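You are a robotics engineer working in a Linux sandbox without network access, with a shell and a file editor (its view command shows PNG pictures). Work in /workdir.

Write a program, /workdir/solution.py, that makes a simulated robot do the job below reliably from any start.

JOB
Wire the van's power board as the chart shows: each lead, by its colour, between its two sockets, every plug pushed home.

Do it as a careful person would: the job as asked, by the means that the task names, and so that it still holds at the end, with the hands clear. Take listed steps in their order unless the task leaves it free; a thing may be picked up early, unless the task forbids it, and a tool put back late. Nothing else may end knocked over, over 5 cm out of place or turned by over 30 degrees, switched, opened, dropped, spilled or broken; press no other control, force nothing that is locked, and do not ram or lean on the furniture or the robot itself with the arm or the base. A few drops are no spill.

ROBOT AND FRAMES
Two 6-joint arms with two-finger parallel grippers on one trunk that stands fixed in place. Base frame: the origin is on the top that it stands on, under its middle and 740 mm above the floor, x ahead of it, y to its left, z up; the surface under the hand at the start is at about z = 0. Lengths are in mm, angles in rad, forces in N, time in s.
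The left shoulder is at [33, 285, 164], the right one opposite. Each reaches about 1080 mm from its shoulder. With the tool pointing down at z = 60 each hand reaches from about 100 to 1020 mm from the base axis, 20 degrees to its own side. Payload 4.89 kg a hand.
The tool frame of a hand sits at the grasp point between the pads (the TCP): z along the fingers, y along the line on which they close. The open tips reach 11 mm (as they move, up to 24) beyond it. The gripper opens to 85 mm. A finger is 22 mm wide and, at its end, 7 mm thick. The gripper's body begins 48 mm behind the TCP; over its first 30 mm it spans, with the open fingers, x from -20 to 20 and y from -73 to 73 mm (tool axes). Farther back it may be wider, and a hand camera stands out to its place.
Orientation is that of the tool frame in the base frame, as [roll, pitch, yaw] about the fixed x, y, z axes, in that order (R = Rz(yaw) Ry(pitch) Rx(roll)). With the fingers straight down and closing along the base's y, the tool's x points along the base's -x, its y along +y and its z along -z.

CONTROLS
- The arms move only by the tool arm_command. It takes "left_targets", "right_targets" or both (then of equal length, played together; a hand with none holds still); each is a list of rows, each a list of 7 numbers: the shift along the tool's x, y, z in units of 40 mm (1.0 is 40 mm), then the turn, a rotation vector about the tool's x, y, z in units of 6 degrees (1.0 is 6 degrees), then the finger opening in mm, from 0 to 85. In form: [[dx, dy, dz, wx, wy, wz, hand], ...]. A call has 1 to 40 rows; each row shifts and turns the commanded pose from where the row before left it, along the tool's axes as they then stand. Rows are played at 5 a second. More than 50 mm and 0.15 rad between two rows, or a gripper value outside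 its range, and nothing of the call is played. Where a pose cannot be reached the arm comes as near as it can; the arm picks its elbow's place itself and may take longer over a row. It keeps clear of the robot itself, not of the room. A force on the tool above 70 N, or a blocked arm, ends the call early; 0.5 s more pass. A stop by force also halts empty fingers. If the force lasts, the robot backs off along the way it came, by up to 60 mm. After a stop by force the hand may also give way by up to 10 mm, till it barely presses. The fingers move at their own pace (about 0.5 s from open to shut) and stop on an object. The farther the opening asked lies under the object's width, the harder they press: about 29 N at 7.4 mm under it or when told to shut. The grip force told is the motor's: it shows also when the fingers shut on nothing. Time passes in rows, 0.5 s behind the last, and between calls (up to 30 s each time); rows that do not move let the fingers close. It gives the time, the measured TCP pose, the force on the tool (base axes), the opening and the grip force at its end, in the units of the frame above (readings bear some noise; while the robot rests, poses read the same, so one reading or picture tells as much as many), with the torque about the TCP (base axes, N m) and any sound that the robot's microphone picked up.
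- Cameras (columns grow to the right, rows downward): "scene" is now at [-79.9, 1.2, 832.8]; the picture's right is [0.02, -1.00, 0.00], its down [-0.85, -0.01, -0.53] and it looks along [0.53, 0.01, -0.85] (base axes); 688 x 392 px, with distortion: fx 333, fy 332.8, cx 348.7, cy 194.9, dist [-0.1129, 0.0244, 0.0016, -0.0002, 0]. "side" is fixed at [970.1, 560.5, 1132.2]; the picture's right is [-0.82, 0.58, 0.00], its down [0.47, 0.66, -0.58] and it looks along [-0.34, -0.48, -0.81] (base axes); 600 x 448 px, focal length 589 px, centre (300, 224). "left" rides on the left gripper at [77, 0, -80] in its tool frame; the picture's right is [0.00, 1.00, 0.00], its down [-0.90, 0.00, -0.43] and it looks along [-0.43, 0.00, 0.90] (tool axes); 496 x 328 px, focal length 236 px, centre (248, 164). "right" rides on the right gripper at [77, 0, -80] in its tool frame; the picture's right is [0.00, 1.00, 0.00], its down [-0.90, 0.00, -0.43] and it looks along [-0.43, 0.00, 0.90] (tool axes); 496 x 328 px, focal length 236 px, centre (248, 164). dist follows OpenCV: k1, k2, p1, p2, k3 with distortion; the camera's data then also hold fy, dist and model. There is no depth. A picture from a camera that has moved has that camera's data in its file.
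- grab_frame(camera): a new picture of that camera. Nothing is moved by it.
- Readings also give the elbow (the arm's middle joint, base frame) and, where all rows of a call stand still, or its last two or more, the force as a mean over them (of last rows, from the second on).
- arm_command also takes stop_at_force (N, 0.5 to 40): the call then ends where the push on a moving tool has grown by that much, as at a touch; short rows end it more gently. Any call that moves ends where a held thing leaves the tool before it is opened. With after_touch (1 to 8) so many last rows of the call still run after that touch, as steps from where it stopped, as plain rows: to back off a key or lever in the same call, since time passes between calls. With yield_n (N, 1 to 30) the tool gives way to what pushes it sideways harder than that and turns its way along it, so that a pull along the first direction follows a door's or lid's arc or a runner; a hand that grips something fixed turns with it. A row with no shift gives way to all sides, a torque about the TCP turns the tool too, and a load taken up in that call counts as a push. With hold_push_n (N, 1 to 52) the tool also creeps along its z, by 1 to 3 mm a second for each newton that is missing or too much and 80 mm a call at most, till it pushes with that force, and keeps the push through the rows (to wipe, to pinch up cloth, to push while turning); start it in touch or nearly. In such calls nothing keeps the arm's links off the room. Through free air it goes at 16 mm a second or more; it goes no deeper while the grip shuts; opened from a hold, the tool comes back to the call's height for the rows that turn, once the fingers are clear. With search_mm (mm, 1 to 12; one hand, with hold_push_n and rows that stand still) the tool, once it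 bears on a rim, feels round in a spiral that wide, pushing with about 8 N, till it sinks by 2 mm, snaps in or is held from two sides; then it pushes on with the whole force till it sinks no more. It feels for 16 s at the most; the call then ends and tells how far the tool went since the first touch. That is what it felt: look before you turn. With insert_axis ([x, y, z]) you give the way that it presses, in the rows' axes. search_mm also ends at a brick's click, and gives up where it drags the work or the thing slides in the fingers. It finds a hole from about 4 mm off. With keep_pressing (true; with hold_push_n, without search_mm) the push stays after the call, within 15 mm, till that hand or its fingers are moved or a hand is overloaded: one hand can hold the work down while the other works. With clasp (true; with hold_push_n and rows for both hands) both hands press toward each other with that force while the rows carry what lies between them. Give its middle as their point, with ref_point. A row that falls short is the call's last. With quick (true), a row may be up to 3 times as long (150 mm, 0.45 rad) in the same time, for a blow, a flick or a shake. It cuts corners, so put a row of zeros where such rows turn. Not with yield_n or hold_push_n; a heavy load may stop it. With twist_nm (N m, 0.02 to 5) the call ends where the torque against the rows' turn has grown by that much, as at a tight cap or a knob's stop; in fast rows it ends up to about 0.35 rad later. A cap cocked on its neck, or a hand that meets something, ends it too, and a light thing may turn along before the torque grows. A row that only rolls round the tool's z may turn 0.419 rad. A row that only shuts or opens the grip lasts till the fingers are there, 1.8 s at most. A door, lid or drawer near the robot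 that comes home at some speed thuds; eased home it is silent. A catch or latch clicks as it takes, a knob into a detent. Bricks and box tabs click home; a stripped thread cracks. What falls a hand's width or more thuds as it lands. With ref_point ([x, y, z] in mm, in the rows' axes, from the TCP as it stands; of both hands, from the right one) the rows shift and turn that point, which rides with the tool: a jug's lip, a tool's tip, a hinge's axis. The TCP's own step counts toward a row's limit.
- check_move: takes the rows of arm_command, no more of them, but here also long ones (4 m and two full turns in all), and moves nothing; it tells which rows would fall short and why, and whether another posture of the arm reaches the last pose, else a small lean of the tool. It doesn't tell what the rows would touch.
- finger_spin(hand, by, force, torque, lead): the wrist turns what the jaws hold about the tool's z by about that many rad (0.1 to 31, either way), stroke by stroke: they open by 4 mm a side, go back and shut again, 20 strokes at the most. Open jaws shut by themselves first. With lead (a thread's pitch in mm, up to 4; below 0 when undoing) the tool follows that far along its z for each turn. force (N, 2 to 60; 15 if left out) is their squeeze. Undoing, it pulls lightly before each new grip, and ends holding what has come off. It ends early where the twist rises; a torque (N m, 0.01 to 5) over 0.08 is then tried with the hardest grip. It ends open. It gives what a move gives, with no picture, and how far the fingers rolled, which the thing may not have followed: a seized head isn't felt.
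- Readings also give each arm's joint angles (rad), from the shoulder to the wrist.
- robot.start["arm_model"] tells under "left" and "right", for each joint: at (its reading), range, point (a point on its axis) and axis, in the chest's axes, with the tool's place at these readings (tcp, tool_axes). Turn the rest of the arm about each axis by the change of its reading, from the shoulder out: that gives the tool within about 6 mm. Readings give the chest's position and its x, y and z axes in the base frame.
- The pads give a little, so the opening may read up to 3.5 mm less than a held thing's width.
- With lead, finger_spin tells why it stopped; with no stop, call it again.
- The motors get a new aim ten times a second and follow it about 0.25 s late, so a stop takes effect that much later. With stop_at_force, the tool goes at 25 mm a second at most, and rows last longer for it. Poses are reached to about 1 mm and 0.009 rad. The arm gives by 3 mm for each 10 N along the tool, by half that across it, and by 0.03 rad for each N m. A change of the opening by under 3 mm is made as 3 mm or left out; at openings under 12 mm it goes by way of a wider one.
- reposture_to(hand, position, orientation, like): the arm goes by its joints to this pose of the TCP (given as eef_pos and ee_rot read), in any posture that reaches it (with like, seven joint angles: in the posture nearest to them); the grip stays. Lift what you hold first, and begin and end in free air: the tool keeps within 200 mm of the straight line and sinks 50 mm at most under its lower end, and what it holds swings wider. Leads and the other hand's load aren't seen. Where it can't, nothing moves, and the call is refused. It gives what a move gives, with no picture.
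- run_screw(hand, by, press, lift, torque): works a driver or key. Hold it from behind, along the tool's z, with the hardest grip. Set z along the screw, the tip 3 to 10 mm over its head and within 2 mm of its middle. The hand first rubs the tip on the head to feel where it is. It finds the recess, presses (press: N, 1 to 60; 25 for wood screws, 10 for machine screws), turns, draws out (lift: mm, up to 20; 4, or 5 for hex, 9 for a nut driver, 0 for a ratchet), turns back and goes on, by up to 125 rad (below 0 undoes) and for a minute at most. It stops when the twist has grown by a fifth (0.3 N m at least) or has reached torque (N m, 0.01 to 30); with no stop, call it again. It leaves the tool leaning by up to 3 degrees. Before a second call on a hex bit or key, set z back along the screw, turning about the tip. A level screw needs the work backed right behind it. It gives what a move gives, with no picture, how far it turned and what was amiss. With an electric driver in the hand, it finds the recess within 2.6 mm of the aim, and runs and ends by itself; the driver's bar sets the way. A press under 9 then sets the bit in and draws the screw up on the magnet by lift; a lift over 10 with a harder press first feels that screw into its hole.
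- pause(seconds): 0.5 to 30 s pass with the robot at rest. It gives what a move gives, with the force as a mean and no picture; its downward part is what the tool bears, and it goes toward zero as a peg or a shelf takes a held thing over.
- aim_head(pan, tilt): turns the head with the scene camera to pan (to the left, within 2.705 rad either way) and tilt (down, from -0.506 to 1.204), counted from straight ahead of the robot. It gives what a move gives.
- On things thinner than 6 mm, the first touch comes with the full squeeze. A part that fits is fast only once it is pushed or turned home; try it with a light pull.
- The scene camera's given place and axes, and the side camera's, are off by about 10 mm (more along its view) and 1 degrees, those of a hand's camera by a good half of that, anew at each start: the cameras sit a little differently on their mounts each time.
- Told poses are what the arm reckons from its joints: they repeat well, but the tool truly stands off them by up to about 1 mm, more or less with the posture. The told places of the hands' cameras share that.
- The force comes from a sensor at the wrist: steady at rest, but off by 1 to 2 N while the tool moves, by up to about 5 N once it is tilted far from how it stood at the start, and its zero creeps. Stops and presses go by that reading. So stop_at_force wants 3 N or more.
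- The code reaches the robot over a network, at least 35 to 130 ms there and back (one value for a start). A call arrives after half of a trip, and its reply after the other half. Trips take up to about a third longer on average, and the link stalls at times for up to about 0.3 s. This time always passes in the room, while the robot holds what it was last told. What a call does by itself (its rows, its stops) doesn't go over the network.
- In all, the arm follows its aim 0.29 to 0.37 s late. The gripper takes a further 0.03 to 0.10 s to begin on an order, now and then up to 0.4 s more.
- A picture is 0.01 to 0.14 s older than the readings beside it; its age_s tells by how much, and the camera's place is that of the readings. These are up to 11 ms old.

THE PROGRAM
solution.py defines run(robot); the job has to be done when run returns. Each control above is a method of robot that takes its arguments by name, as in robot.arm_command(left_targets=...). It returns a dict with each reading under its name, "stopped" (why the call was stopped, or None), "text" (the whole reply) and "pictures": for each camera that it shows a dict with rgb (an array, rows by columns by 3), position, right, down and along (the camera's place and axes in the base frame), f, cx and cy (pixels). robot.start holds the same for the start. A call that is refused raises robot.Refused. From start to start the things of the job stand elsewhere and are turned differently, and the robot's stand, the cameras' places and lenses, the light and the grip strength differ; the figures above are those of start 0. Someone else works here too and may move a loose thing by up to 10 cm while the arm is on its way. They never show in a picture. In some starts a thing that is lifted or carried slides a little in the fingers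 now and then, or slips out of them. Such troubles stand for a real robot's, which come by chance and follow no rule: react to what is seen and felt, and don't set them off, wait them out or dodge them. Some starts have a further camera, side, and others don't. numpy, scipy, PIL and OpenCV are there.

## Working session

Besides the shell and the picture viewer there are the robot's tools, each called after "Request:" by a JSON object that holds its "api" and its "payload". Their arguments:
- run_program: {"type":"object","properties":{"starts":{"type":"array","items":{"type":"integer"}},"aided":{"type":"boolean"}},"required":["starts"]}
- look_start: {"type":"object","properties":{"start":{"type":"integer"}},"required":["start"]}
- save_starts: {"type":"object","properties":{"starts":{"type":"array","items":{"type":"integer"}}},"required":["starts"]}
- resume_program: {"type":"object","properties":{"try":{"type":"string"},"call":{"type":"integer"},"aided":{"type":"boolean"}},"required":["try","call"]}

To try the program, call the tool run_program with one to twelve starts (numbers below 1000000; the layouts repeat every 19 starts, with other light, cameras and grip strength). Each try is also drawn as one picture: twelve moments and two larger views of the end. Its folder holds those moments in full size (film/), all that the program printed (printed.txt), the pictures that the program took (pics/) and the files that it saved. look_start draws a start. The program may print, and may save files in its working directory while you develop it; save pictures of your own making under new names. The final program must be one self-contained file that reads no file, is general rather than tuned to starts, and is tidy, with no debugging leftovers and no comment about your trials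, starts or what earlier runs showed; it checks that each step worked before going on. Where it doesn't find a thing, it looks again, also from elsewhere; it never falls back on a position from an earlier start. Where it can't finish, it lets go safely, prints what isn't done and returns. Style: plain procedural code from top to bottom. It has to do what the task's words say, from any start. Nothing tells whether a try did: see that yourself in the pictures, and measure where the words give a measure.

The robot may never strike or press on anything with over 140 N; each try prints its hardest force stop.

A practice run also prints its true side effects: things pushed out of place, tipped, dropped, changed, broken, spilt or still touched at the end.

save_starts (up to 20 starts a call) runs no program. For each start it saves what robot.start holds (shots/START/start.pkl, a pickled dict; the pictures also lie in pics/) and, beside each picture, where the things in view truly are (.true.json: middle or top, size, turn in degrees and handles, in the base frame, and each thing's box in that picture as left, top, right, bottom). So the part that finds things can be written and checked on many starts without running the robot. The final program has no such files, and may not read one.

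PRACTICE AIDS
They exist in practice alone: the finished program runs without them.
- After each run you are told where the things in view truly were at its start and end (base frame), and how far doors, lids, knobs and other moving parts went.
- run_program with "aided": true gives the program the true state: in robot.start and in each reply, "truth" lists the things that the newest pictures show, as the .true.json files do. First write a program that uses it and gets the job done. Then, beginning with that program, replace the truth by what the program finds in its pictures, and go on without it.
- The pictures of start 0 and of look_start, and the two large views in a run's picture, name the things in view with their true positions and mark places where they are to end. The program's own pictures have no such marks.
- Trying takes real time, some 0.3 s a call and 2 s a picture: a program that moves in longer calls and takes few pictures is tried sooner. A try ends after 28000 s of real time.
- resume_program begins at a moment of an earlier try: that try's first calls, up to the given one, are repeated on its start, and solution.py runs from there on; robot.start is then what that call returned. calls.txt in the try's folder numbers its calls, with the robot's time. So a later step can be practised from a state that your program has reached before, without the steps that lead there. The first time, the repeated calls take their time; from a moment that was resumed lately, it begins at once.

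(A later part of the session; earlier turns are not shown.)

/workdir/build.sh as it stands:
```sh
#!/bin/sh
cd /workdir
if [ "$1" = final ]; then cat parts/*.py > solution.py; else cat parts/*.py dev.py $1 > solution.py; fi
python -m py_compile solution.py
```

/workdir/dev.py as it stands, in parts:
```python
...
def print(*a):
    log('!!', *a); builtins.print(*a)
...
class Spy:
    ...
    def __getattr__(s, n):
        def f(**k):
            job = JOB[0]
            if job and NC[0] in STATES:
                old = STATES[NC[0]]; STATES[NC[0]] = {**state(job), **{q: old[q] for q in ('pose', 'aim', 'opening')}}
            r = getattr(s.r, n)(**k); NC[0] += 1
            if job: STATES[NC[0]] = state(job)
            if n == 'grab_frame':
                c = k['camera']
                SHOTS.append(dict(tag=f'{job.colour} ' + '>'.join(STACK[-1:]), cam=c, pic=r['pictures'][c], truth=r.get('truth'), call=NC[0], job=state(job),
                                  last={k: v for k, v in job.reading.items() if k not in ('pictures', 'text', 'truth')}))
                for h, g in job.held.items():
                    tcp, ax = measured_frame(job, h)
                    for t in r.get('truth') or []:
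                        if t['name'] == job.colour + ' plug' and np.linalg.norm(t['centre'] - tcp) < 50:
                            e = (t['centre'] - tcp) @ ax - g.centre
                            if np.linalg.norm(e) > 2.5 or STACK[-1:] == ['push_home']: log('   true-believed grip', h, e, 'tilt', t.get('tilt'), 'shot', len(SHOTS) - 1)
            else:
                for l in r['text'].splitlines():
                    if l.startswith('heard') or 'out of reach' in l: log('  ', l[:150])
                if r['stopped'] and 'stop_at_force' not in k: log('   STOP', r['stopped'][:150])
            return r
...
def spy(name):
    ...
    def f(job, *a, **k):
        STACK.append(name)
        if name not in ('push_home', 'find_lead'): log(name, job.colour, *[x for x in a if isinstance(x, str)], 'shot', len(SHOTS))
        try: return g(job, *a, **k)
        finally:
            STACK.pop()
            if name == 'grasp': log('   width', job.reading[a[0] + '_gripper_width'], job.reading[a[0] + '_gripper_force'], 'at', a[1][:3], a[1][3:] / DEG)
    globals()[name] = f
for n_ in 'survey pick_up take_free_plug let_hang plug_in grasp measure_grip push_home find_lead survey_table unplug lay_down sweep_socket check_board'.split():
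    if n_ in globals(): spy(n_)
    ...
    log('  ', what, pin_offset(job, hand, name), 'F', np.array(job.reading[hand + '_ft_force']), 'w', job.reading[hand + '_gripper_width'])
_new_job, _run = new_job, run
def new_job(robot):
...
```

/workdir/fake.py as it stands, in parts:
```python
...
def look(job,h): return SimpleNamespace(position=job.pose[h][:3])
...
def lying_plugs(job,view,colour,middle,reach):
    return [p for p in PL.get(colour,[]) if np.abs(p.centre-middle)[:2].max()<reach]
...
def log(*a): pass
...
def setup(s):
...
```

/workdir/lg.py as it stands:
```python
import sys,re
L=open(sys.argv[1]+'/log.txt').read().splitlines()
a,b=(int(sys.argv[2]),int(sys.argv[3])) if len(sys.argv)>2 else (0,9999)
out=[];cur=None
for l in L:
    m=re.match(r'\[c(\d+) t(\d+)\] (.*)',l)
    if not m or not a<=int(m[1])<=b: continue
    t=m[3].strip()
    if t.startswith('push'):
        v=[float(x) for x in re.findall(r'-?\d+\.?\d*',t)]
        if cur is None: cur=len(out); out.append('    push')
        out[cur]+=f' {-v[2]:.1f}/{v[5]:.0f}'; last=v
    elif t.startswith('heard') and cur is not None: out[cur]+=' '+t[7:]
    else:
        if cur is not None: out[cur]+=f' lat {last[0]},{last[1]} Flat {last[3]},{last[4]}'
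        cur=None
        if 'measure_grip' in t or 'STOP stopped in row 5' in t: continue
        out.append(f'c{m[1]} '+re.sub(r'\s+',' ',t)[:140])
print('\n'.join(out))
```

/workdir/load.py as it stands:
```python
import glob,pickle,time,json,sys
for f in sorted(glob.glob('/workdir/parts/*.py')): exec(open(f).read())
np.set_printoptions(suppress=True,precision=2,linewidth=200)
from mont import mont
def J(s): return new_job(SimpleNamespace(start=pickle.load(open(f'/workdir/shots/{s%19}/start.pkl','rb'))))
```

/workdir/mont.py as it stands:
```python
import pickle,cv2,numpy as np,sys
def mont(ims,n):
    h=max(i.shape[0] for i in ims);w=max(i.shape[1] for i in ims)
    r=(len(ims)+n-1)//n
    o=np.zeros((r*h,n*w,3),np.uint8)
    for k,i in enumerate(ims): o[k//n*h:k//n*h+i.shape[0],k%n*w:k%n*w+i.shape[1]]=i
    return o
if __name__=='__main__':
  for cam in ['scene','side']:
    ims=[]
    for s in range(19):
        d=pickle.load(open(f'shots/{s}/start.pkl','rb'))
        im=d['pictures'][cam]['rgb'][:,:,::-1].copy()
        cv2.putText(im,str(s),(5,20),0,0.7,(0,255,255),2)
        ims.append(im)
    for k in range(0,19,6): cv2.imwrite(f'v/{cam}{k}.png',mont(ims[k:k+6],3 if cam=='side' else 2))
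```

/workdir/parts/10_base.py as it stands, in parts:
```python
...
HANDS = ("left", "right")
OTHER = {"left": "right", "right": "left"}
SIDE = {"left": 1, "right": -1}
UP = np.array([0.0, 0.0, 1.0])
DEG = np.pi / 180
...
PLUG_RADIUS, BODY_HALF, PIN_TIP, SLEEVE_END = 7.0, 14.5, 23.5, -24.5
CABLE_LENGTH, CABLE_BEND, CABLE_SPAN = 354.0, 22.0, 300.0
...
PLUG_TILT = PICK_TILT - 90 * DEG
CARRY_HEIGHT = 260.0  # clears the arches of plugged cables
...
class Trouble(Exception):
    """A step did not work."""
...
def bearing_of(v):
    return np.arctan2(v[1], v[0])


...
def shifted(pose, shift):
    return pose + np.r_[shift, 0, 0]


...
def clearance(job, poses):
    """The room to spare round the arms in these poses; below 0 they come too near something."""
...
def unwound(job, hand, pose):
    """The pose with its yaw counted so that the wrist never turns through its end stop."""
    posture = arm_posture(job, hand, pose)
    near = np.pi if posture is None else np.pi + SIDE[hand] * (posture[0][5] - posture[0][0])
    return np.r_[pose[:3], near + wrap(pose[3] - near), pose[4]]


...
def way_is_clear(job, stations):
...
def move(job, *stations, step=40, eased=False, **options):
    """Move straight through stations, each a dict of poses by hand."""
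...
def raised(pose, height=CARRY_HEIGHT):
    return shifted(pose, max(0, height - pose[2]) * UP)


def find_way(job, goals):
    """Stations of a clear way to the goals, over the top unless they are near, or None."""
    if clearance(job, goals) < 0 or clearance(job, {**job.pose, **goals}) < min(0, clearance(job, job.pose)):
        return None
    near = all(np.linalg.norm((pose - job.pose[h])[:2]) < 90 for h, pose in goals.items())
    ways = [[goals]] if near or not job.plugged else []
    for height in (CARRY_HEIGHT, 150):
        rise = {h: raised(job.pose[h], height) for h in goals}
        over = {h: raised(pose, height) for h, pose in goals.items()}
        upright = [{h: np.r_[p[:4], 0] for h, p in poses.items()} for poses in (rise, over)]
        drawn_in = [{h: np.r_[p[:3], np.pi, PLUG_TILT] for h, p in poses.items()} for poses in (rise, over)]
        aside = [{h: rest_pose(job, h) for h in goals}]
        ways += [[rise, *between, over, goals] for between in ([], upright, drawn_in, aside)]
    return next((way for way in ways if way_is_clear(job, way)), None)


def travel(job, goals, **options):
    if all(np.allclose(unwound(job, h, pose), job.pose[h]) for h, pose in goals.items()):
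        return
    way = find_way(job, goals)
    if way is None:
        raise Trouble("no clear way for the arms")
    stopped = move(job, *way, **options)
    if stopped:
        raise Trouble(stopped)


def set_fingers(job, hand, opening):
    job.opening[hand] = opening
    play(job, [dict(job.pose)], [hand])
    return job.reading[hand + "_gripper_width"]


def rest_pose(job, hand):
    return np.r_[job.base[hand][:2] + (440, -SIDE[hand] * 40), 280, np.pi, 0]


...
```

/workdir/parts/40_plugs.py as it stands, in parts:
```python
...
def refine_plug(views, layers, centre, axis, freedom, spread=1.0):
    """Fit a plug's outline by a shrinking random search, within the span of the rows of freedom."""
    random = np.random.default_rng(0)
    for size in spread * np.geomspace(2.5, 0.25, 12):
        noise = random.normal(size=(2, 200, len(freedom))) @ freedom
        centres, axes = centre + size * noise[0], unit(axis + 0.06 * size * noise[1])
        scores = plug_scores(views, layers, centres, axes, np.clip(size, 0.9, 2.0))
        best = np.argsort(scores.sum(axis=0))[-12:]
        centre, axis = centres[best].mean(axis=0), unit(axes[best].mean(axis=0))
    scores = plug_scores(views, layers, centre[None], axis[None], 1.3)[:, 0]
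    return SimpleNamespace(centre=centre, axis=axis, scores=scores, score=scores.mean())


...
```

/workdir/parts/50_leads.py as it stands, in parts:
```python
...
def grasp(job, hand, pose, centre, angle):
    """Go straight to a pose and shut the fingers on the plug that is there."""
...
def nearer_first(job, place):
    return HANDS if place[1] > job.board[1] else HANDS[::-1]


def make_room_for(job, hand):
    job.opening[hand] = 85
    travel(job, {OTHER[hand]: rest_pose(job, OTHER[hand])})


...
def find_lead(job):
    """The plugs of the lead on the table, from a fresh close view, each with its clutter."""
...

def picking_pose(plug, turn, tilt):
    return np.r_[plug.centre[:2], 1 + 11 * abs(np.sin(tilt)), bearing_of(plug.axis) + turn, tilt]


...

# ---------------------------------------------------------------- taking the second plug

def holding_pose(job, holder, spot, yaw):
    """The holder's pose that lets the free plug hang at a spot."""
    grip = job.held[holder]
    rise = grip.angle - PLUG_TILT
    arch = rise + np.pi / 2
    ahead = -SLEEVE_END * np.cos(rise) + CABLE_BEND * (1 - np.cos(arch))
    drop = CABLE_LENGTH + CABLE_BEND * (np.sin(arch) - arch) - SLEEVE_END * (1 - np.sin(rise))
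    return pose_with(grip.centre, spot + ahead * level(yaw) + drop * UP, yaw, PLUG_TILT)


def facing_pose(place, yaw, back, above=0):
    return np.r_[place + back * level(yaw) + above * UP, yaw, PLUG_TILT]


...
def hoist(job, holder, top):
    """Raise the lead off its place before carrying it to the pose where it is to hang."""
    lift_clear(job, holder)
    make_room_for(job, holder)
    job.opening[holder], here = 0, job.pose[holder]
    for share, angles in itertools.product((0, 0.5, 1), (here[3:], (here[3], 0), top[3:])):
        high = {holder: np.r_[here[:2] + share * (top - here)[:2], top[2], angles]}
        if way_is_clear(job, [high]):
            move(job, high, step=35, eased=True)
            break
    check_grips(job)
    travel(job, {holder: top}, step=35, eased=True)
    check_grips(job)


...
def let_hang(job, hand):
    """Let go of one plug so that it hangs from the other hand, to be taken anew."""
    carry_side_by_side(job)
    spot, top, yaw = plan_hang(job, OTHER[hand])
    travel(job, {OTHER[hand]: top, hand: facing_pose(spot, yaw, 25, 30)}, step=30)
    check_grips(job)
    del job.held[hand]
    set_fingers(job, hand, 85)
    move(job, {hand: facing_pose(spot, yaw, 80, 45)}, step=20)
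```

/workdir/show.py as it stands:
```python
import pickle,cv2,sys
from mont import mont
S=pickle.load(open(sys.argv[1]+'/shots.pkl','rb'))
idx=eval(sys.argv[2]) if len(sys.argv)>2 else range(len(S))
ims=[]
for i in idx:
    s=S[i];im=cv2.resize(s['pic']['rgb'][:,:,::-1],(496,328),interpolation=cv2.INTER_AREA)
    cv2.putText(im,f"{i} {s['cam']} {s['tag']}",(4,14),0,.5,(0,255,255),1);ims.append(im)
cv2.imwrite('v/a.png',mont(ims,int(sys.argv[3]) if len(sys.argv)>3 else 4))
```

```bash
cd /workdir && python - <<'E'
p='parts/50_leads.py';s=open(p).read()
a=s.index("def picking_pose");b=s.index("# ---------------------------------------------------------------- taking the second")
s=s[:a]+'''def picking_pose(plug, turn, angle):
    """The pose that takes a lying plug at an angle to the tool's x; from pi on, from the pin's side."""
    flip = np.pi * (angle > np.pi / 2)
    tilt = angle - flip
    return np.r_[plug.centre[:2], 1 + 11 * abs(np.sin(tilt)), bearing_of(plug.axis) + turn + flip, tilt]


def plan_pick(job, plugs):
    """The best way to pick one of the plugs: (hand, plug, turn off its axis, angle)."""
    options = []
    for hand, plug, turn, (rank, angle) in itertools.product(
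            HANDS, plugs, np.array([0, 10, -10, 25, -25]) * DEG,
            enumerate(np.array([60, 30, 0, -20, 180, 210, 225]) * DEG)):
        pose = picking_pose(plug, turn, angle)
        if all(clearance(job, {hand: raised(pose, height)}) > 1 for height in (0, 100, CARRY_HEIGHT)):
            far = hand != nearer_first(job, plug.centre)[0]
            cost = rank + 3 * far + 15 * abs(turn) + 100 * plug.clutter + job.random.random()
            options.append((cost, (hand, plug, turn, angle)))
    if not options:
        raise Trouble("the plugs are out of reach")
    return min(options, key=lambda option: option[0])[1]


def pick_up(job):
    hand, plug, turn, angle = plan_pick(job, find_lead(job))
    make_room_for(job, hand)
    job.opening[hand] = 85
    travel(job, {hand: shifted(picking_pose(plug, turn, angle), 30 * UP)})
    plugs = lying_plugs(job, look(job, hand), job.colour, plug.centre, 8)
    if not plugs or plugs[0].axis @ plug.axis < 0.97:
        raise Trouble("the plug is no longer where it was")
    pose = picking_pose(plugs[0], turn, angle)
    set_fingers(job, hand, 24 + 20 * abs(turn))
    move(job, {hand: shifted(pose, 22 * UP)})
    grasp(job, hand, pose, plugs[0].centre, angle)


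'''+s[b:]
s=s.replace('''    rise = grip.angle - PLUG_TILT
    arch = rise + np.pi / 2
    ahead = -SLEEVE_END * np.cos(rise) + CABLE_BEND * (1 - np.cos(arch))
''','''    rise = np.arcsin(np.sin(grip.angle - PLUG_TILT))
    arch = rise + np.pi / 2
    ahead = -SLEEVE_END * np.cos(rise) + CABLE_BEND * (1 - np.cos(arch))
    ahead *= 1 if grip.angle < 120 * DEG else -1
''')
s=s.replace('''    travel(job, {OTHER[hand]: top, hand: facing_pose(spot, yaw, 25, 30)}, step=30)
''','''    above = 25 + 50 * (1 - np.sin(job.held[hand].angle - PLUG_TILT))
    travel(job, {OTHER[hand]: top, hand: facing_pose(spot, yaw, 25, above)}, step=30)
''')
s=s.replace("facing_pose(spot, yaw, 80, 45)}, step=20)","facing_pose(spot, yaw, 80, above + 20)}, step=20)")
s=s.replace('''def make_room_for(job, hand):
    job.opening[hand] = 85
''','''def make_room_for(job, hand):
''').replace('''        make_room_for(job, hand)
        view = look_from''','''        make_room_for(job, hand)
        job.opening[hand] = 85
        view = look_from''').replace("job.opening[holder], here = 0, job.pose[holder]","here = job.pose[holder]")
open(p,'w').write(s)
p='dev.py';s=open(p).read()
s=s.replace("measure_grip push_home","measure_grip start_plug press_on_shoulder pull_out").replace("['push_home']","['measure_grip'] and c == h").replace("('push_home', 'find_lead')","('start_plug', 'find_lead', 'measure_grip', 'grasp')")
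s=s.replace("log('   width',","log('   grasp', a[0], 'width',")
s=s.replace("_new_job, _run =","""_plan_pick = plan_pick
def plan_pick(job, plugs):
    log('   plugs', *[f'{p.centre[:2]} s{p.score:.2f} c{p.clutter:.2f}' for p in plugs]); return _plan_pick(job, plugs)
_hanging_plug = hanging_plug
def hanging_plug(views, colour, middle, reach):
    p = _hanging_plug(views, colour, middle, reach)
    if p: log('   hangs', p.centre - middle, p.axis[:2] / DEG, p.scores * 100)
    return p
_new_job, _run =""")
s=s.replace("if r['stopped'] and 'stop_at_force' not in k: log('   STOP', r['stopped'][:150])","if r['stopped']: log('   STOP', r['stopped'][:80], [f.name for f in traceback.extract_stack()[-5:-3]])")
open(p,'w').write(s)
E
export OMP_NUM_THREADS=1 && (python fake.py 4 & python fake.py 13; wait) 2>&1 | cut -c1-700; ./build.sh
```

```text
13 -150.0 pu:l60[lE60, rMETER20] gr:r-20[rC60, lPHONE60] bl:r-20[rD60, lPUMP60] ye:l30[lSOLAR60, rCHARGE60] or: !!no clear way for the arms@pick_up:108[] wh:l60[rB60, lFAN60] re:l60[lIN60, rLOAD80] sim 477 207 cpu 12
4 50.0 pu:l60[lE60, rMETER60] gr:r30[rC60, lPHONE60] bl:r30[rD60, lPUMP60] ye:l0[lSOLAR60, rCHARGE60] or:r0[rA60, lLAMP60] wh:l60[rB60, lFAN60] re:l60[lIN60, rLOAD80] sim 554 243 cpu 13
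```

```bash
cd /workdir && python - <<'E'
p='parts/10_base.py';s=open(p).read()
a=s.index('def find_way');b=s.index('def travel')
s=s[:a]+'''def possible_ways(job, goals):
    """Lists of stations that lead to the goals, over the top unless these are near; plain ones first."""
    if not job.plugged or all(np.linalg.norm((p - job.pose[h])[:2]) < 90 for h, p in goals.items()):
        yield [goals]
    for height in (CARRY_HEIGHT, 150):
        rise, over = ({h: raised(poses[h], height) for h in goals} for poses in (job.pose, goals))
        yield [rise, over, goals]
        for back, lean in itertools.product((0, 80, 160, -80), (1, 0)):
            yield [rise, *({h: p * (1, 1, 1, 1, lean) - (back, 0, 0, 0, 0) for h, p in poses.items()}
                           for poses in (rise, over)), over, goals]
        yield [rise, {h: rest_pose(job, h) for h in goals}, over, goals]
    for _ in range(60):
        detour = {h: (unwound(job, h, p) + job.pose[h]) / 2 + job.random.normal(0, (90, 90, 60, 0.6, 0.4))
                  for h, p in goals.items()}
        yield [rise, {h: raised(p, 150) for h, p in detour.items()}, over, goals]


def find_way(job, goals):
    if clearance(job, goals) < 0 or clearance(job, {**job.pose, **goals}) < min(0, clearance(job, job.pose)):
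        return None
    return next((way for way in possible_ways(job, goals) if way_is_clear(job, way)), None)


'''+s[b:]
s=s.replace("    for _ in range(60):\n","    random = np.random.default_rng(0)\n    for _ in range(60):\n").replace("job.random.normal(0, (90","random.normal(0, (90")
open(p,'w').write(s)
E
export OMP_NUM_THREADS=1 && (python fake.py 16 & python fake.py 13; wait) 2>&1 | cut -c1-700; ./build.sh
```

```text
16 -50.0 pu:l60[lE60, rMETER60] gr:r0[rC60, lPHONE60] bl:r0[rD60, lPUMP60] ye:l0[lSOLAR60, rCHARGE60] or:r0[rA60, lLAMP60] wh:l60[rB60, lFAN60] re:l60[lIN60, rLOAD80] sim 553 243 cpu 13
13 -150.0 pu:l60[lE60, rMETER20] gr:r-20[rC60, lPHONE60] bl:r-20[rD60, lPUMP60] ye:l30[lSOLAR60, rCHARGE60] or: !!no clear way for the arms@pick_up:108[] wh:l60[rB60, lFAN60] re:l60[lIN60, rLOAD80] sim 477 207 cpu 15
```

```bash
cd /workdir && cat > t.py <<'E'
exec(open('fake.py').read().split("if __name")[0])
job=setup(13);job.colour='orange'
travel(job,{h:rest_pose(job,h) for h in HANDS})
hand,plug,turn,angle=plan_pick(job,find_lead(job));print(hand,plug.centre,turn,angle/DEG,job.pose)
p=picking_pose(plug,turn,angle)
print([clearance(job,{hand:raised(p,z)}) for z in (0,50,150,260)],[clearance(job,{OTHER[hand]:rest_pose(job,OTHER[hand]),hand:raised(p,z)}) for z in (0,50,150,260)])
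for pl in PL['orange']:
  for a in (-20,-30,200,210,225,235,240):
    p=picking_pose(pl,0,a*DEG);print(a,[round(clearance(job,{'right':raised(p,z)})) for z in (0,50,150,260)])
E
python t.py
```

```text
left [ 564. -408.    7.] 0.0 225.0 {'left': array([499.9 , 380.1 , 280.  ,   3.14,   0.  ]), 'right': array([ 606.  , -374.87,   76.61,    4.71,    0.26])}
[np.float64(7.225396744416194), np.float64(24.879034072307576), np.float64(38.704538138113605), np.float64(49.26502214103387)] [np.float64(7.225396744416194), np.float64(24.879034072307576), np.float64(-5.846742515322923), np.float64(-48.932305631483985)]
-20 [-18, -9, 6, 15]
-30 [-17, -7, 9, 19]
200 [-18, -9, 6, 15]
210 [-17, -7, 9, 19]
225 [-19, -10, 8, 20]
235 [-24, -15, 4, 17]
240 [-27, -18, 1, 15]
-20 [-6, 4, 21, 31]
-30 [-3, 8, 26, 37]
200 [-6, 4, 21, 31]
210 [-3, 8, 26, 37]
225 [-3, 8, 29, 42]
235 [-13, 5, 27, 42]
240 [-16, 2, 25, 41]
```

```bash
cd /workdir && python - <<'E'
p='parts/50_leads.py';s=open(p).read()
s=s.replace("rank + 3 * far","rank + 7 * far")
s=s.replace('''def make_room_for(job, hand):
    travel(job, {OTHER[hand]: rest_pose(job, OTHER[hand])})
''','''def make_room_for(job, hand, place):
    """Park the other hand, farther out if this one is to work on its side of the table."""
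    other = OTHER[hand]
    parked = rest_pose(job, other)
    if abs(parked[1] - place[1]) < 200:
        parked = shifted(parked, (-130, SIDE[other] * 130, 120))
    travel(job, {other: parked})
''')
s=s.replace('''        make_room_for(job, hand)
        job.opening[hand] = 85
        view''','''        make_room_for(job, hand, target)
        job.opening[hand] = 85
        view''').replace("    make_room_for(job, hand)\n","    make_room_for(job, hand, plug.centre)\n").replace("make_room_for(job, holder)","make_room_for(job, holder, job.pose[holder])")
open(p,'w').write(s)
p='parts/60_insert.py';s=open(p).read()
s=s.replace("make_room_for(job, hand)","make_room_for(job, hand, centre)")
open(p,'w').write(s)
E
export OMP_NUM_THREADS=1 && (python fake.py 16 & python fake.py 13; wait) 2>&1 | cut -c1-700; ./build.sh
```

```text
13 -150.0 pu:l60[lE60, rMETER20] gr:r-20[rC60, lPHONE60] bl:r-20[rD60, lPUMP60] ye:l30[lSOLAR60, rCHARGE60] or: !!no clear way for the arms@pick_up:111>make_room_for:47[] wh:l60[rB60, lFAN60] re:l60[lIN60, rLOAD80] sim 477 207 cpu 13
16 -50.0 pu:l60[lE60, rMETER60] gr:r0[rC60, lPHONE60] bl:r0[rD60, lPUMP60] ye:l0[lSOLAR60, rCHARGE60] or:r0[rA60, lLAMP60] wh:l60[rB60, lFAN60] re:l60[lIN60, rLOAD80] sim 553 243 cpu 14
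```

Request:
{"api": "run_program", "payload": {"starts": [8,13,16], "aided": true}}

```text
start 8: the program ran to its end; ended at 499 s after 284 calls; force stops 0; side effects: pw blue lead a is still touched; pw blue lead b is still touched; picture: runs/011_start8/film.png
truly, at the start (base frame, mm): red lead middle [573.0, 254.0, 6.0]; red plug middle [564.0, 140.0, 7.0], turned 43.0 degrees; red plug middle [512.0, 167.0, 7.0], turned 159.0 degrees; yellow lead middle [333.0, 271.0, 3.0]; yellow plug middle [369.0, 169.0, 7.0], turned -172.0 degrees; yellow plug middle [326.0, 163.0, 7.0], turned 7.0 degrees; orange lead middle [568.0, -448.0, 3.0]; orange plug middle [615.0, -350.0, 7.0], turned 166.0 degrees; orange plug middle [572.0, -339.0, 7.0], turned -15.0 degrees; white lead middle [584.0, 235.0, 3.0]; white plug middle [652.0, 150.0, 7.0], turned 22.0 degrees; white plug middle [611.0, 130.0, 7.0], turned -153.0 degrees; green lead middle [388.0, -457.0, 7.0]; green plug middle [385.0, -348.0, 6.0], turned 10.0 degrees; green plug middle [356.0, -356.0, 6.0], turned 8.0 degrees; blue lead middle [450.0, -482.0, 4.0]
truly, at the end (base frame, mm): red lead middle [573.0, 254.0, 6.0]; red plug middle [564.0, 140.0, 7.0], turned 43.0 degrees; red plug middle [512.0, 167.0, 7.0], turned 159.0 degrees; yellow lead middle [333.0, 271.0, 3.0]; yellow plug middle [369.0, 169.0, 7.0], turned -172.0 degrees; yellow plug middle [326.0, 163.0, 7.0], turned 7.0 degrees; orange lead middle [568.0, -448.0, 3.0]; orange plug middle [615.0, -350.0, 7.0], turned 166.0 degrees; orange plug middle [572.0, -339.0, 7.0], turned -15.0 degrees; white lead middle [584.0, 235.0, 3.0]; white plug middle [652.0, 150.0, 7.0], turned 22.0 degrees; white plug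 middle [611.0, 130.0, 7.0], turned -153.0 degrees; green lead middle [586.0, -76.0, 95.0]; green plug middle [605.0, -6.0, 55.0], turned 143.0 degrees; green plug middle [489.0, -74.0, 57.0], turned -143.0 degrees; blue lead middle [551.0, -60.0, 304.0]
green lead: the fingers met something
blue lead: the fingers met something
blue lead: the plug has slid in the fingers
blue lead: the plug has slid in the fingers
blue lead: the plug has slid in the fingers
 g(job, *a, **k)
                ~^^^^^^^^^^^^^^
  File "solution.py", line 1048, in plug_in
    raise Trouble("the plug has slid in the fingers")
<run_path>.Trouble: the plug has slid in the fingers

start 13: the program ran to its end; ended at 1655 s after 1232 calls; force stops 0; side effects: pw yellow lead a is still touched; pw yellow lead b is still touched; picture: runs/011_start13/film.png
truly, at the start (base frame, mm): red lead middle [528.0, 228.0, 3.0]; red plug middle [561.0, 125.0, 7.0], turned 6.0 degrees; red plug middle [517.0, 120.0, 7.0], turned -173.0 degrees; yellow lead middle [309.0, 205.0, 3.0]; yellow plug middle [357.0, 108.0, 7.0], turned -165.0 degrees; yellow plug middle [314.0, 97.0, 7.0], turned 14.0 degrees; orange lead middle [559.0, -518.0, 3.0]; orange plug middle [606.0, -421.0, 7.0], turned 165.0 degrees; orange plug middle [564.0, -408.0, 7.0], turned 173.0 degrees; white lead middle [625.0, 187.0, 3.0]; white plug middle [663.0, 85.0, 7.0], turned 8.0 degrees; white plug middle [619.0, 79.0, 7.0], turned -170.0 degrees; green lead middle [438.0, -527.0, 4.0]; green plug middle [430.0, -420.0, 7.0], turned -167.0 degrees; green plug middle [389.0, -428.0, 7.0], turned -165.0 degrees; blue lead middle [492.0, -510.0, 4.0]
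truly, at the end (base frame, mm): red lead middle [528.0, 228.0, 3.0]; red plug middle [561.0, 125.0, 7.0], turned 6.0 degrees; red plug middle [517.0, 120.0, 7.0], turned -173.0 degrees; yellow lead middle [590.0, -300.0, 291.0]; yellow plug middle [588.0, -336.0, 311.0], turned 33.0 degrees; yellow plug middle [529.0, -249.0, 272.0], turned -128.0 degrees; orange lead middle [559.0, -518.0, 3.0]; orange plug middle [606.0, -421.0, 7.0], turned 165.0 degrees; orange plug middle [564.0, -408.0, 7.0], turned 173.0 degrees; white lead middle [625.0, 187.0, 3.0]; white plug middle [663.0, 85.0, 7.0], turned 8.0 degrees; white plug middle [619.0, 79.0, 7.0], turned -170.0 degrees; green lead middle [581.0, -87.0, 65.0]; green plug middle [605.0, -56.0, 55.0], turned 143.0 degrees; green plug middle [489.0, -124.0, 57.0], turned -54.0 degrees; blue lead middle [552.0, -100.0, 74.0]
green lead: the plug is no longer where it was
yellow lead: the fingers met something
yellow lead: the pin did not find SOLAR
yellow lead: the pin did not find SOLAR
yellow lead: the pin did not find SOLAR
ry: return g(job, *a, **k)
                ~^^^^^^^^^^^^^^
  File "solution.py", line 1052, in plug_in
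    raise Trouble("the pin did not find " + name)
<run_path>.Trouble: the pin did not find SOLAR

start 16: the program ran to its end; ended at 502 s after 262 calls; force stops 0; side effects: pw blue lead a is still touched; pw blue lead b is still touched; picture: runs/011_start16/film.png
truly, at the start (base frame, mm): red lead middle [551.0, 282.0, 3.0]; red plug middle [554.0, 173.0, 7.0], turned -11.0 degrees; red plug middle [510.0, 181.0, 7.0], turned 170.0 degrees; yellow lead middle [241.0, 244.0, 3.0]; yellow plug middle [302.0, 153.0, 7.0], turned -158.0 degrees; yellow plug middle [261.0, 137.0, 7.0], turned 21.0 degrees; orange lead middle [524.0, -396.0, 3.0]; orange plug middle [601.0, -319.0, 7.0], turned 150.0 degrees; orange plug middle [563.0, -294.0, 7.0], turned -35.0 degrees; white lead middle [647.0, 330.0, 3.0]; white plug middle [630.0, 223.0, 7.0], turned -21.0 degrees; white plug middle [589.0, 238.0, 7.0], turned 161.0 degrees; green lead middle [359.0, -411.0, 3.0]; green plug middle [406.0, -313.0, 7.0], turned -14.0 degrees; green plug middle [363.0, -302.0, 7.0], turned 168.0 degrees; blue lead middle [501.0, -442.0, 4.0]
truly, at the end (base frame, mm): red lead middle [551.0, 282.0, 3.0]; red plug middle [554.0, 173.0, 7.0], turned -11.0 degrees; red plug middle [510.0, 181.0, 7.0], turned 170.0 degrees; yellow lead middle [241.0, 244.0, 3.0]; yellow plug middle [302.0, 153.0, 7.0], turned -158.0 degrees; yellow plug middle [261.0, 137.0, 7.0], turned 21.0 degrees; orange lead middle [523.0, -396.0, 3.0]; orange plug middle [601.0, -319.0, 7.0], turned 150.0 degrees; orange plug middle [562.0, -294.0, 7.0], turned -34.0 degrees; white lead middle [647.0, 330.0, 3.0]; white plug middle [630.0, 223.0, 7.0], turned -21.0 degrees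; white plug middle [589.0, 238.0, 7.0], turned 161.0 degrees; green lead middle [525.0, 47.0, 77.0]; green plug middle [489.0, -24.0, 57.0], turned -175.0 degrees; green plug middle [605.0, 44.0, 55.0], turned 52.0 degrees; blue lead middle [614.0, -41.0, 295.0]
blue lead: the plug has slid in the fingers
blue lead: the plug has slid in the fingers
blue lead: the plug has slid in the fingers
blue lead: the plug has slid in the fingers
 g(job, *a, **k)
                ~^^^^^^^^^^^^^^
  File "solution.py", line 1048, in plug_in
    raise Trouble("the plug has slid in the fingers")
<run_path>.Trouble: the plug has slid in the fingers
```

```bash
cd /workdir
python lg.py runs/011_start8 0 300 | grep -v "^c[0-9]* heard: snap" | cut -c1-135 | head -75; tail -qn1 runs/011_*/log.txt
```

```text
c0 survey None shot 0
c19 pick_up purple shot 8
c19 survey_table purple shot 8
c31 plugs [452.2 116.3] s0.76 c0.29 [408.6 111.9] s0.75 c0.21
c37 grasp left width 13.9 24.7 at [408.5 111.5 10.5] [-84. 60.]
c37 take_free_plug purple shot 14
c47 hangs [-1.2 -0.9 -2.1] [-0.8 3.6] [73.1 74. 77.6]
c50 grasp right width 13.9 24.7 at [487.5 152.3 207.4] [270. -30.]
c51 plug_in purple left E shot 17
c54 seen-believed [-0.4 0.3 -0.4] pin [ 0.8 0. -1.2] angle 56.4 [38.4 61.3]
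    push -0.0/0 -0.0/2 -0.0/4 0.7/5 1.7/6 2.4/10 2.9/12 3.5/14 lat 0.0,0.0 Flat -1.2,1.9
c67 in [ 0.4 -0. -5. ] F [ 1.3 -0.4 5.3] w 13.9
c68 press_on_shoulder purple left E shot 19
    push 3.0/2 4.5/4 4.7/8 5.0/12 snap 8.7/10 9.1/14 9.2/19 lat 0.0,0.0 Flat -2.1,2.8
c82 plug_in purple right METER shot 19
c85 seen-believed [0.5 0.3 0.6] pin [0.4 0. 0.6] angle 60.2 [42.1 55.9]
    push -0.0/1 -0.0/4 1.2/6 1.6/8 1.9/10 3.1/13 3.5/15 lat 0.0,0.0 Flat -1.6,-0.6
c97 in [ 0.4 -0.8 -3.3] F [3.8 3. 6.7] w 13.6
c98 press_on_shoulder purple right METER shot 21
    push 3.3/2 3.7/6 3.9/10 4.3/14 4.9/20 snap 8.9/18 8.9/23 lat 0.0,0.0 Flat -2.4,-1.6
c112 pick_up green shot 21
c115 plugs [ 356.2 -355.6] s0.78 c0.50 [ 385.1 -347.6] s0.78 c0.50
c120 STOP stopped in row 3 (right hand): the force on the tool changed by as much as was a ['f', 'grasp']
c122 grasp right width 24.0 0.0 at [ 356.1 -355.7 10.5] [97.9 60. ]
c122 !! green lead: the fingers met something
c122 pick_up green shot 23
c124 plugs [ 356. -355.4] s0.78 c0.49 [ 384.9 -347.4] s0.78 c0.50
c130 grasp right width 12.8 24.6 at [ 356.1 -355.8 10.5] [98.3 60. ]
c130 take_free_plug green shot 25
c140 hangs [-1. 1.6 -0.9] [-0.2 -4.5] [75.6 69.5 75.2]
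c143 grasp left width 13.6 25.3 at [ 487.8 -351.2 208.7] [ 90. -30.]
c144 plug_in green right C shot 28
c146 true-believed grip right [-1.2 0.6 -0.1] tilt 2 shot 28
c146 true-believed grip left [-1.8 -0.2 2.5] tilt 2 shot 28
c147 true-believed grip left [-1.8 -0.2 2.5] tilt 2 shot 29
c147 seen-believed [-0.9 0.5 0.7] pin [0.2 0. 0.1] angle 57.0 [44.9 63.7]
    push -0.0/1 -0.0/4 0.6/6 1.4/7 1.9/10 2.9/12 3.4/14 lat 0.0,0.0 Flat -2.0,-1.6
c159 in [ 0.5 -0.3 -3.9] F [5.3 2.8 5.8] w 12.8
c160 press_on_shoulder green right C shot 30
    push 3.0/2 3.8/6 4.4/11 5.0/14 5.5/18 snap 8.2/18 9.4/22 lat 0.0,0.0 Flat -1.8,-0.3
c174 plug_in green left PHONE shot 30
c176 true-believed grip left [-2. -0.1 2.2] tilt 2 shot 30
c177 true-believed grip left [-2. -0.1 2.2] tilt 2 shot 31
c177 seen-believed [-2.6 0.7 3.2] pin [-0.8 0. 2.1] angle 54.9 [28.4 56.4]
    push -0.0/5 -0.0/7 -0.0/11 0.1/15 lat 0.0,0.0 Flat -2.9,1.1
c186 out [-0.6 0.2 2.3] F [2.8 0.8 6.9] w 13.6
    push -0.0/3 0.4/4 1.3/5 2.3/6 3.0/9 3.7/11 4.2/13 snap 7.6/10 8.1/12 lat 0.0,0.0 Flat -0.2,0.1
c198 home [-1.2 2. -7. ] F [ 2.1 -1.2 7.6] w 12.8
c201 pick_up blue shot 32
c204 plugs [ 470.7 -352.4] s0.75 c0.50 [ 478.9 -380.7] s0.74 c0.49
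c209 STOP stopped in row 3 (right hand): the force on the tool changed by as much as was a ['f', 'grasp']
c211 grasp right width 23.6 0.0 at [ 479.5 -380.6 6.5] [-1.7 30. ]
c211 !! blue lead: the fingers met something
c211 pick_up blue shot 34
c213 plugs [ 471.5 -349.3] s0.75 c0.50 [ 479.2 -380.4] s0.74 c0.50
c219 grasp right width 13.9 24.5 at [ 479.5 -380.8 6.5] [-1.6 30. ]
c219 take_free_plug blue shot 36
c229 hangs [14.7 6. 14.2] [ 1.3 -3.6] [75.9 72.8 79.3]
c232 grasp left width 13.3 24.7 at [ 503.6 -346.7 223.8] [ 90. -30.]
c233 let_hang blue right shot 39
c237 take_free_plug blue shot 39
c243 hangs [-32.9 28.9 2.5] [14.9 15.1] [77.6 65.2 21.2]
c246 grasp right width 13.6 25.0 at [455.8 182.1 212. ] [270. -30.]
c247 plug_in blue right D shot 42
c250 seen-believed [ 2.8 -0.2 -6.5] pin [-5.2 0. -3.7] angle 80.7 [65.4 21.5]
c250 !! blue lead: the plug has slid in the fingers
c250 let_hang blue right shot 44
c254 take_free_plug blue shot 44
c260 hangs [-18.1 12.6 16. ] [19.5 23. ] [64.3 61.2 56.4]
c263 grasp right width 13.6 25.3 at [470.6 165.8 225.6] [270. -30.]
c264 plug_in blue right D shot 47
c267 seen-believed [-1.5 0.1 6.4] pin [-13.4 0. 9.6] angle 90.6 [51.4 45. ]
c267 !! blue lead: the plug has slid in the fingers
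c267 let_hang blue right shot 49
c271 take_free_plug blue shot 49
[c1232 t1655] END real 2702
[c262 t502] END real 815
[c284 t499] END real 766
```

```bash
cd /workdir && python show.py runs/011_start8 "[21,32,18,39,40,41,44,45,46,42,43,48]" 3; python lg.py runs/011_start16 0 300 | grep -v "heard: snap\|push\|press_on\|take_free" | cut -c1-135 | head -60
```

```text
c0 survey None shot 0
c19 pick_up purple shot 8
c19 survey_table purple shot 8
c31 plugs [463. 200.2] s0.75 c0.24 [418.9 198.3] s0.75 c0.18
c37 grasp left width 13.9 39.0 at [418.7 198.1 10.5] [-87.8 60. ]
c47 hangs [-1.4 -0.6 -4.5] [-0.3 4.5] [77.3 75. 76.9]
c50 grasp right width 13.9 39.1 at [487.3 202.5 205.8] [270. -30.]
c51 plug_in purple left E shot 17
c54 seen-believed [ 1.1 0.1 -0.1] pin [0.4 0. 0.3] angle 61.9 [37.6 60.1]
c69 home [-0.1 -0.1 -8.8] F [-0.8 1.5 5.5] w 13.9
c72 plug_in purple right METER shot 19
c75 seen-believed [-0.5 0. -1.1] pin [-0. 0. -1.4] angle 58.6 [45.5 49. ]
c91 home [-0.5 0.6 -9.8] F [3.1 0.7 1.8] w 13.7
c94 pick_up green shot 21
c97 plugs [ 364.9 -301.2] s0.80 c0.44 [ 406.1 -311.5] s0.79 c0.33
c103 grasp right width 13.9 38.8 at [ 405.7 -312.3 1. ] [76.7 0. ]
c112 hangs [16. 6.2 25.6] [ 0.9 -4.4] [71.8 69.3 69. ]
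c115 grasp left width 13.7 38.5 at [ 507.5 -296.5 235.9] [110. -30.]
c116 let_hang green right shot 26
c122 true-believed grip left [-5. 0.1 4.2] tilt 2 shot 26
c124 true-believed grip left [-5. 0.1 4.2] tilt 2 shot 27
c126 true-believed grip left [-5. 0.1 4.2] tilt 2 shot 28
c126 hangs [-33.1 15.5 0.9] [ 7.9 14.7] [74.1 74.3 78.1]
c129 grasp right width 13.9 38.4 at [455.6 218.7 211.3] [270. -30.]
c130 plug_in green right C shot 29
c132 true-believed grip left [-3.9 -0.9 4.1] tilt 2 shot 29
c132 true-believed grip right [-0.9 -0. -0.6] tilt 12 shot 29
c133 true-believed grip left [-3.9 -0.9 4.1] tilt 2 shot 30
c133 seen-believed [-1.4 -1.2 -1.8] pin [-3.8 0. -0.6] angle 66.4 [29.8 56.2]
c147 home [-0.5 -0.1 -7.6] F [ 1.9 -2.3 -3. ] w 13.7
c150 plug_in green left PHONE shot 31
c152 true-believed grip left [-4.3 -0.5 4. ] tilt 2 shot 31
c153 true-believed grip left [-4.3 -0.5 4. ] tilt 2 shot 32
c153 seen-believed [-5.1 -1.2 4.1] pin [-7. 0. 5.1] angle 65.1 [24.2 57.9]
c169 home [ 0.5 -0.5 -8.6] F [-3.8 1.2 9.4] w 12.8
c172 pick_up blue shot 33
c175 plugs [ 517.4 -323.1] s0.75 c0.47 [ 451.3 -352.2] s0.75 c0.00
c181 grasp right width 13.7 38.5 at [ 451.2 -351.8 1. ] [98.4 0. ]
c190 hangs [ 2.7 15.3 28.1] [-1.4 -2.6] [72.9 73.6 73.2]
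c193 grasp left width 13.9 39.1 at [ 494.1 -287.3 238.5] [110. -30.]
c194 let_hang blue right shot 38
c204 hangs [22. 12. 5.8] [-15.1 4.7] [77.7 70.1 76.2]
c207 grasp right width 13.9 38.3 at [510.7 215.2 216.2] [270. -30.]
c208 plug_in blue right D shot 41
c211 seen-believed [0.2 0.1 4.4] pin [-0.4 0. 4.7] angle 61.6 [76.2 36.9]
c211 !! blue lead: the plug has slid in the fingers
c211 let_hang blue right shot 43
c221 hangs [ 7.2 4. 12.5] [-13. 24.9] [75.8 70.8 73.5]
c224 grasp right width 13.2 38.4 at [495.9 207.1 222.9] [270. -30.]
c225 plug_in blue right D shot 46
c228 seen-believed [-1.6 -0.3 2.5] pin [-15.8 0. 5.5] angle 95.9 [56.1 41.1]
c228 !! blue lead: the plug has slid in the fingers
c228 let_hang blue right shot 48
c238 hangs [ 7.3 5.7 13.7] [-13.3 27.5] [74.5 68.1 73.8]
c241 grasp right width 13.2 38.8 at [496. 208.8 224.1] [270. -30.]
c242 plug_in blue right D shot 51
c245 seen-believed [-1.5 -0.5 2.6] pin [-14.5 0. 5.7] angle 92.8 [66.7 39.7]
c245 !! blue lead: the plug has slid in the fingers
c245 let_hang blue right shot 53
c255 hangs [ 7. 6.1 15.2] [-13.5 28.1] [76. 70.7 71.4]
```

View /workdir/v/a.png

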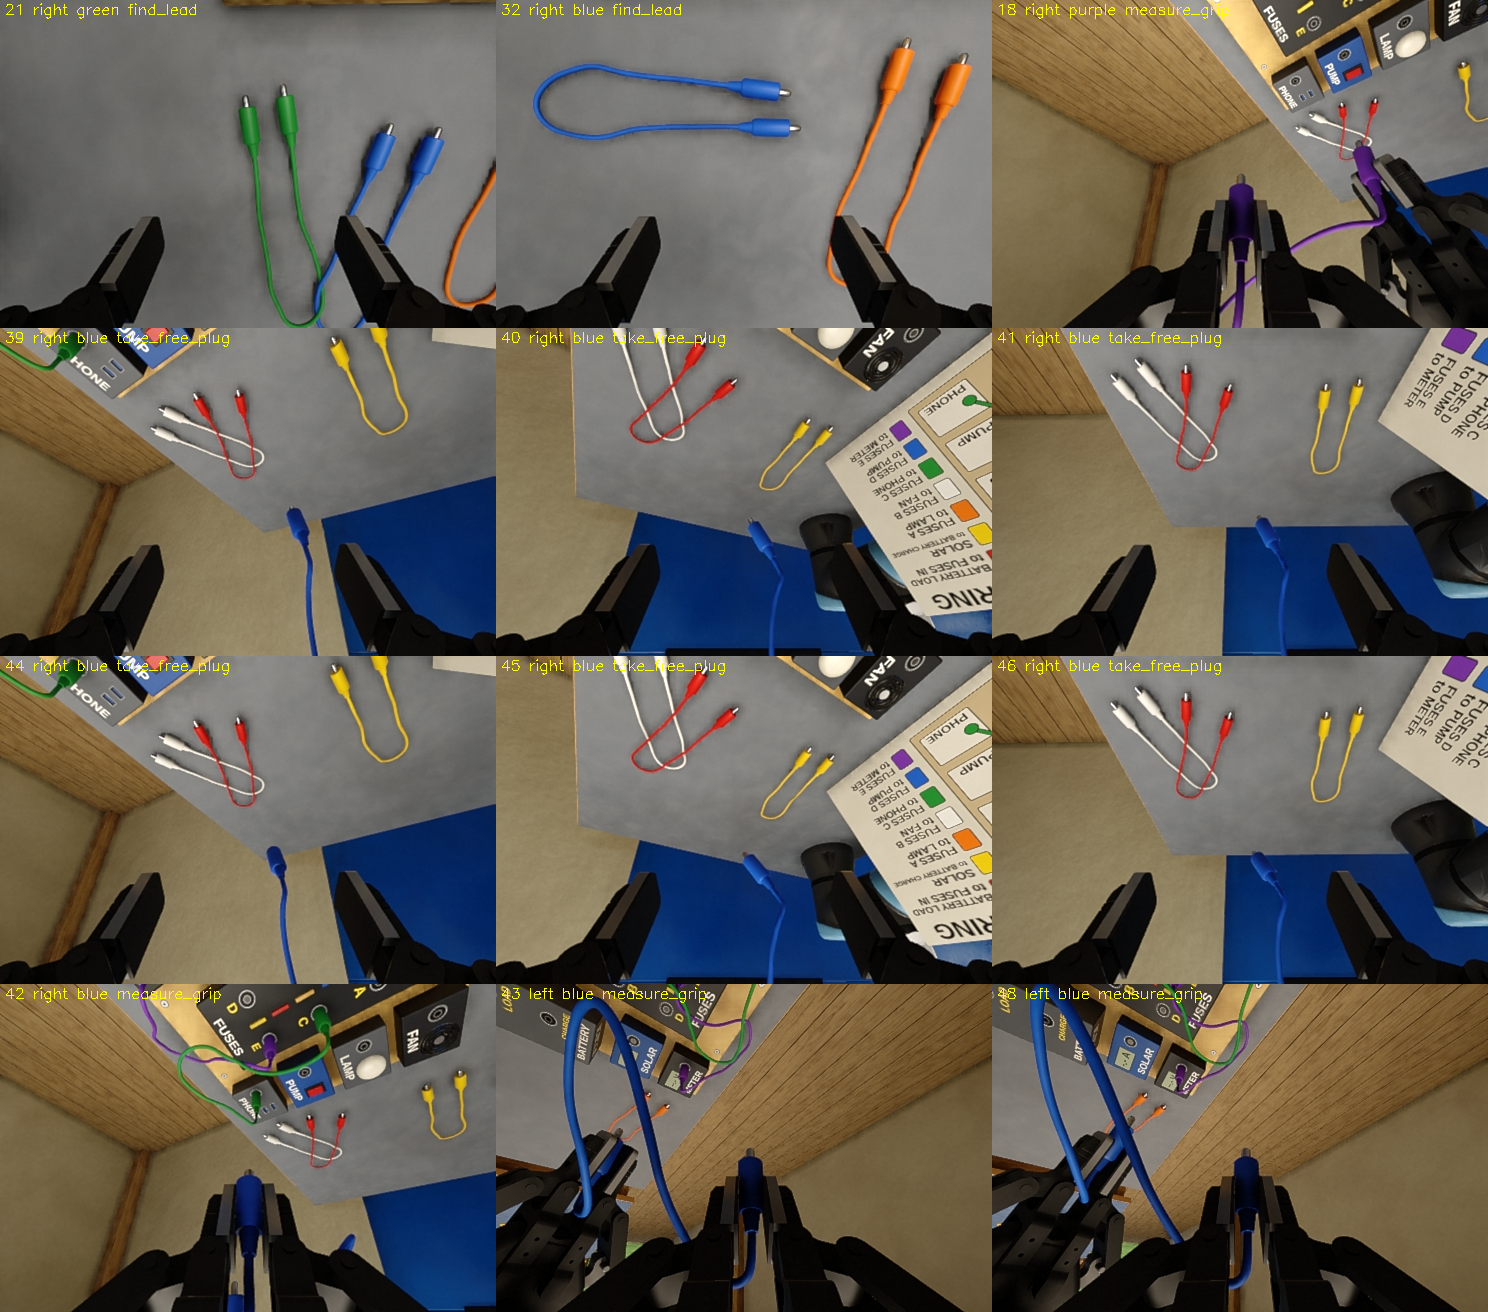

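```bash
cd /workdir && python lg.py runs/011_start13 90 520 | grep -v "heard: snap\|press_on\|take_free" | cut -c1-125 | awk '/push/{n++; if(y==0) next} /yellow/{y=1} {print}' | head -62
```

```text
c103 home [-0.1 -0.4 -8.6] F [4.5 3.2 0.8] w 12.8
c106 pick_up green shot 21
c109 plugs [ 430.6 -419.4] s0.80 c0.68 [ 389.6 -427.7] s0.80 c0.37
c111 !! green lead: the plug is no longer where it was
c111 pick_up green shot 23
c113 plugs [ 430.4 -419.3] s0.80 c0.67 [ 389.5 -427.5] s0.80 c0.36
c119 grasp right width 14.0 33.1 at [ 389.4 -427.6 4.8] [104.7 -20. ]
c128 hangs [-2.8 22.6 27. ] [-1.2 -2.1] [68.3 62.9 65.1]
c131 grasp left width 13.6 32.4 at [486.2 120. 236.8] [ 90. -30.]
c132 let_hang green right shot 28
c142 hangs [29.4 15.9 -2.7] [-4.6 7.1] [77.7 76.4 79.5]
c145 grasp right width 12.8 32.7 at [518.4 119.3 207. ] [270. -30.]
c146 plug_in green right C shot 31
c148 true-believed grip right [ 0.2 0.3 -0.6] tilt 4 shot 31
c149 true-believed grip left [-0.6 -0.4 0.1] tilt 2 shot 32
c149 seen-believed [-0.1 0.1 -0.7] pin [-1.2 0. -0.1] angle 63.0 [36.6 54.7]
c165 home [ 0.6 0.6 -8.6] F [ 4.9 4.2 -1.5] w 12.8
c168 plug_in green left PHONE shot 33
c170 true-believed grip left [0.3 0.4 0. ] tilt 2 shot 33
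c171 seen-believed [-0.4 0.6 0.4] pin [-0.8 0. 0.6] angle 61.3 [28.5 54. ]
c187 home [-0.3 -0.1 -7.9] F [ 1.7 -0.8 7.7] w 12.8
c190 pick_up blue shot 35
c193 plugs [ 450. -464.8] s0.73 c0.49 [ 434.7 -438.4] s0.71 c0.38
c199 grasp right width 13.2 33.1 at [ 434. -439.3 4.8] [ 61.9 -20. ]
c209 hangs [10.6 15.1 35.8] [0.7 1.5] [73.4 74.3 73.9]
c212 grasp left width 14.0 32.7 at [499.6 112.5 245.5] [ 90. -30.]
c213 let_hang blue right shot 40
c223 hangs [-32.7 19.5 6.9] [1.2 3.3] [77.4 71.8 71.7]
c226 grasp right width 13.2 32.8 at [456.4 122.9 216.7] [270. -30.]
c227 plug_in blue right D shot 43
c230 seen-believed [ 0.9 -0. -1.2] pin [ 0.2 0. -0.8] angle 61.9 [51.7 56.7]
c245 home [ 0.4 0.3 -8.7] F [ 5. 7.3 -0.9] w 13.2
c248 plug_in blue left PUMP shot 45
c251 seen-believed [0.2 1.5 0.1] pin [ 2.8 0. -1.6] angle 52.2 [37.8 49.3]
c261 out [-0.3 -0.3 0.2] F [ 1.1 -0.5 9.8] w 13.2
c275 in [-1. 1.6 -5.4] F [ 4. -1.1 10.9] w 13.2
c288 pick_up yellow shot 47
c291 plugs [313.8 95.8] s0.78 c0.26 [356.3 106.7] s0.77 c0.34
c296 STOP stopped in row 3 (left hand): the force on the tool changed by as much as was as ['f', 'grasp']
c298 grasp left width 24.4 0.1 at [313.8 96. 6.5] [-75.6 30. ]
c298 !! yellow lead: the fingers met something
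c298 pick_up yellow shot 49
c300 plugs [313.8 95.9] s0.77 c0.21 [356.3 106.8] s0.77 c0.29
c306 grasp left width 14.0 33.1 at [313.7 96. 6.5] [-75.9 30. ]
c316 hangs [-2.1 -6.8 12.5] [-1.5 4.8] [74.5 77.4 77.6]
c319 grasp right width 14.0 32.6 at [486.9 96.5 222.2] [270. -30.]
c320 let_hang yellow left shot 54
c330 hangs [ 33.5 -43.7 -9.9] [-21.6 -17.4] [63.7 76.9 0. ]
c333 grasp left width 12.8 32.7 at [522.6 53.7 199.9] [ 90. -30.]
c334 plug_in yellow left SOLAR shot 57
c336 true-believed grip left [ -2.8 -0.1 -17.4] tilt 13 shot 57
c337 true-believed grip right [ 0.5 -0.1 0.3] tilt 3 shot 58
c337 true-believed grip left [ -2.8 -0.1 -17.4] tilt 13 shot 58
c337 seen-believed [ -2. 1.3 -16.6] pin [ -4.6 0. -15.3] angle 67.1 [ 5.7 37.6]
    push -0.0/0 -0.0/0 -0.0/0 -0.0/0 -0.0/1 -0.0/1 -0.0/1 -0.0/0 -0.0/1 -0.0/0 -0.0/0 -0.0/2 -0.0/4 0.7/6 0.7/8 0.7/12 0.8/15
c361 out [ 0.4 -1.1 -16.8] F [ 0.6 -0.1 6.1] w 12.8
    push -0.0/0 -0.0/0 -0.0/0 -0.0/0 -0.0/0 -0.0/1 -0.0/0 -0.0/1 -0.0/1 -0.0/1 -0.0/0 -0.0/2 -0.0/5 -0.0/8 -0.0/10 -0.0/14 la
c380 out [ -1.8 -0.4 -15.6] F [ 0.3 -1.1 4.2] w 12.8
    push -0.0/1 -0.0/0 -0.0/1 -0.0/1 -0.0/1 -0.0/1 -0.0/1 -0.0/1 -0.0/0 -0.0/1 -0.0/1 -0.0/0 -0.0/3 0.5/5 0.5/7 0.5/9 0.5/13 
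c400 out [ 0.4 -1. -16.7] F [-0.5 0.7 1.7] w 12.8
    push -0.0/0 -0.0/0 -0.0/0 -0.0/0 -0.0/0 -0.0/1 -0.0/0 -0.0/1 -0.0/0 -0.0/0 -0.0/1 -0.0/0 -0.0/2 -0.0/4 -0.0/7 -0.0/10 0.1
c420 out [ 0.3 -0.8 -16.7] F [0.7 0.6 2.2] w 12.8
```

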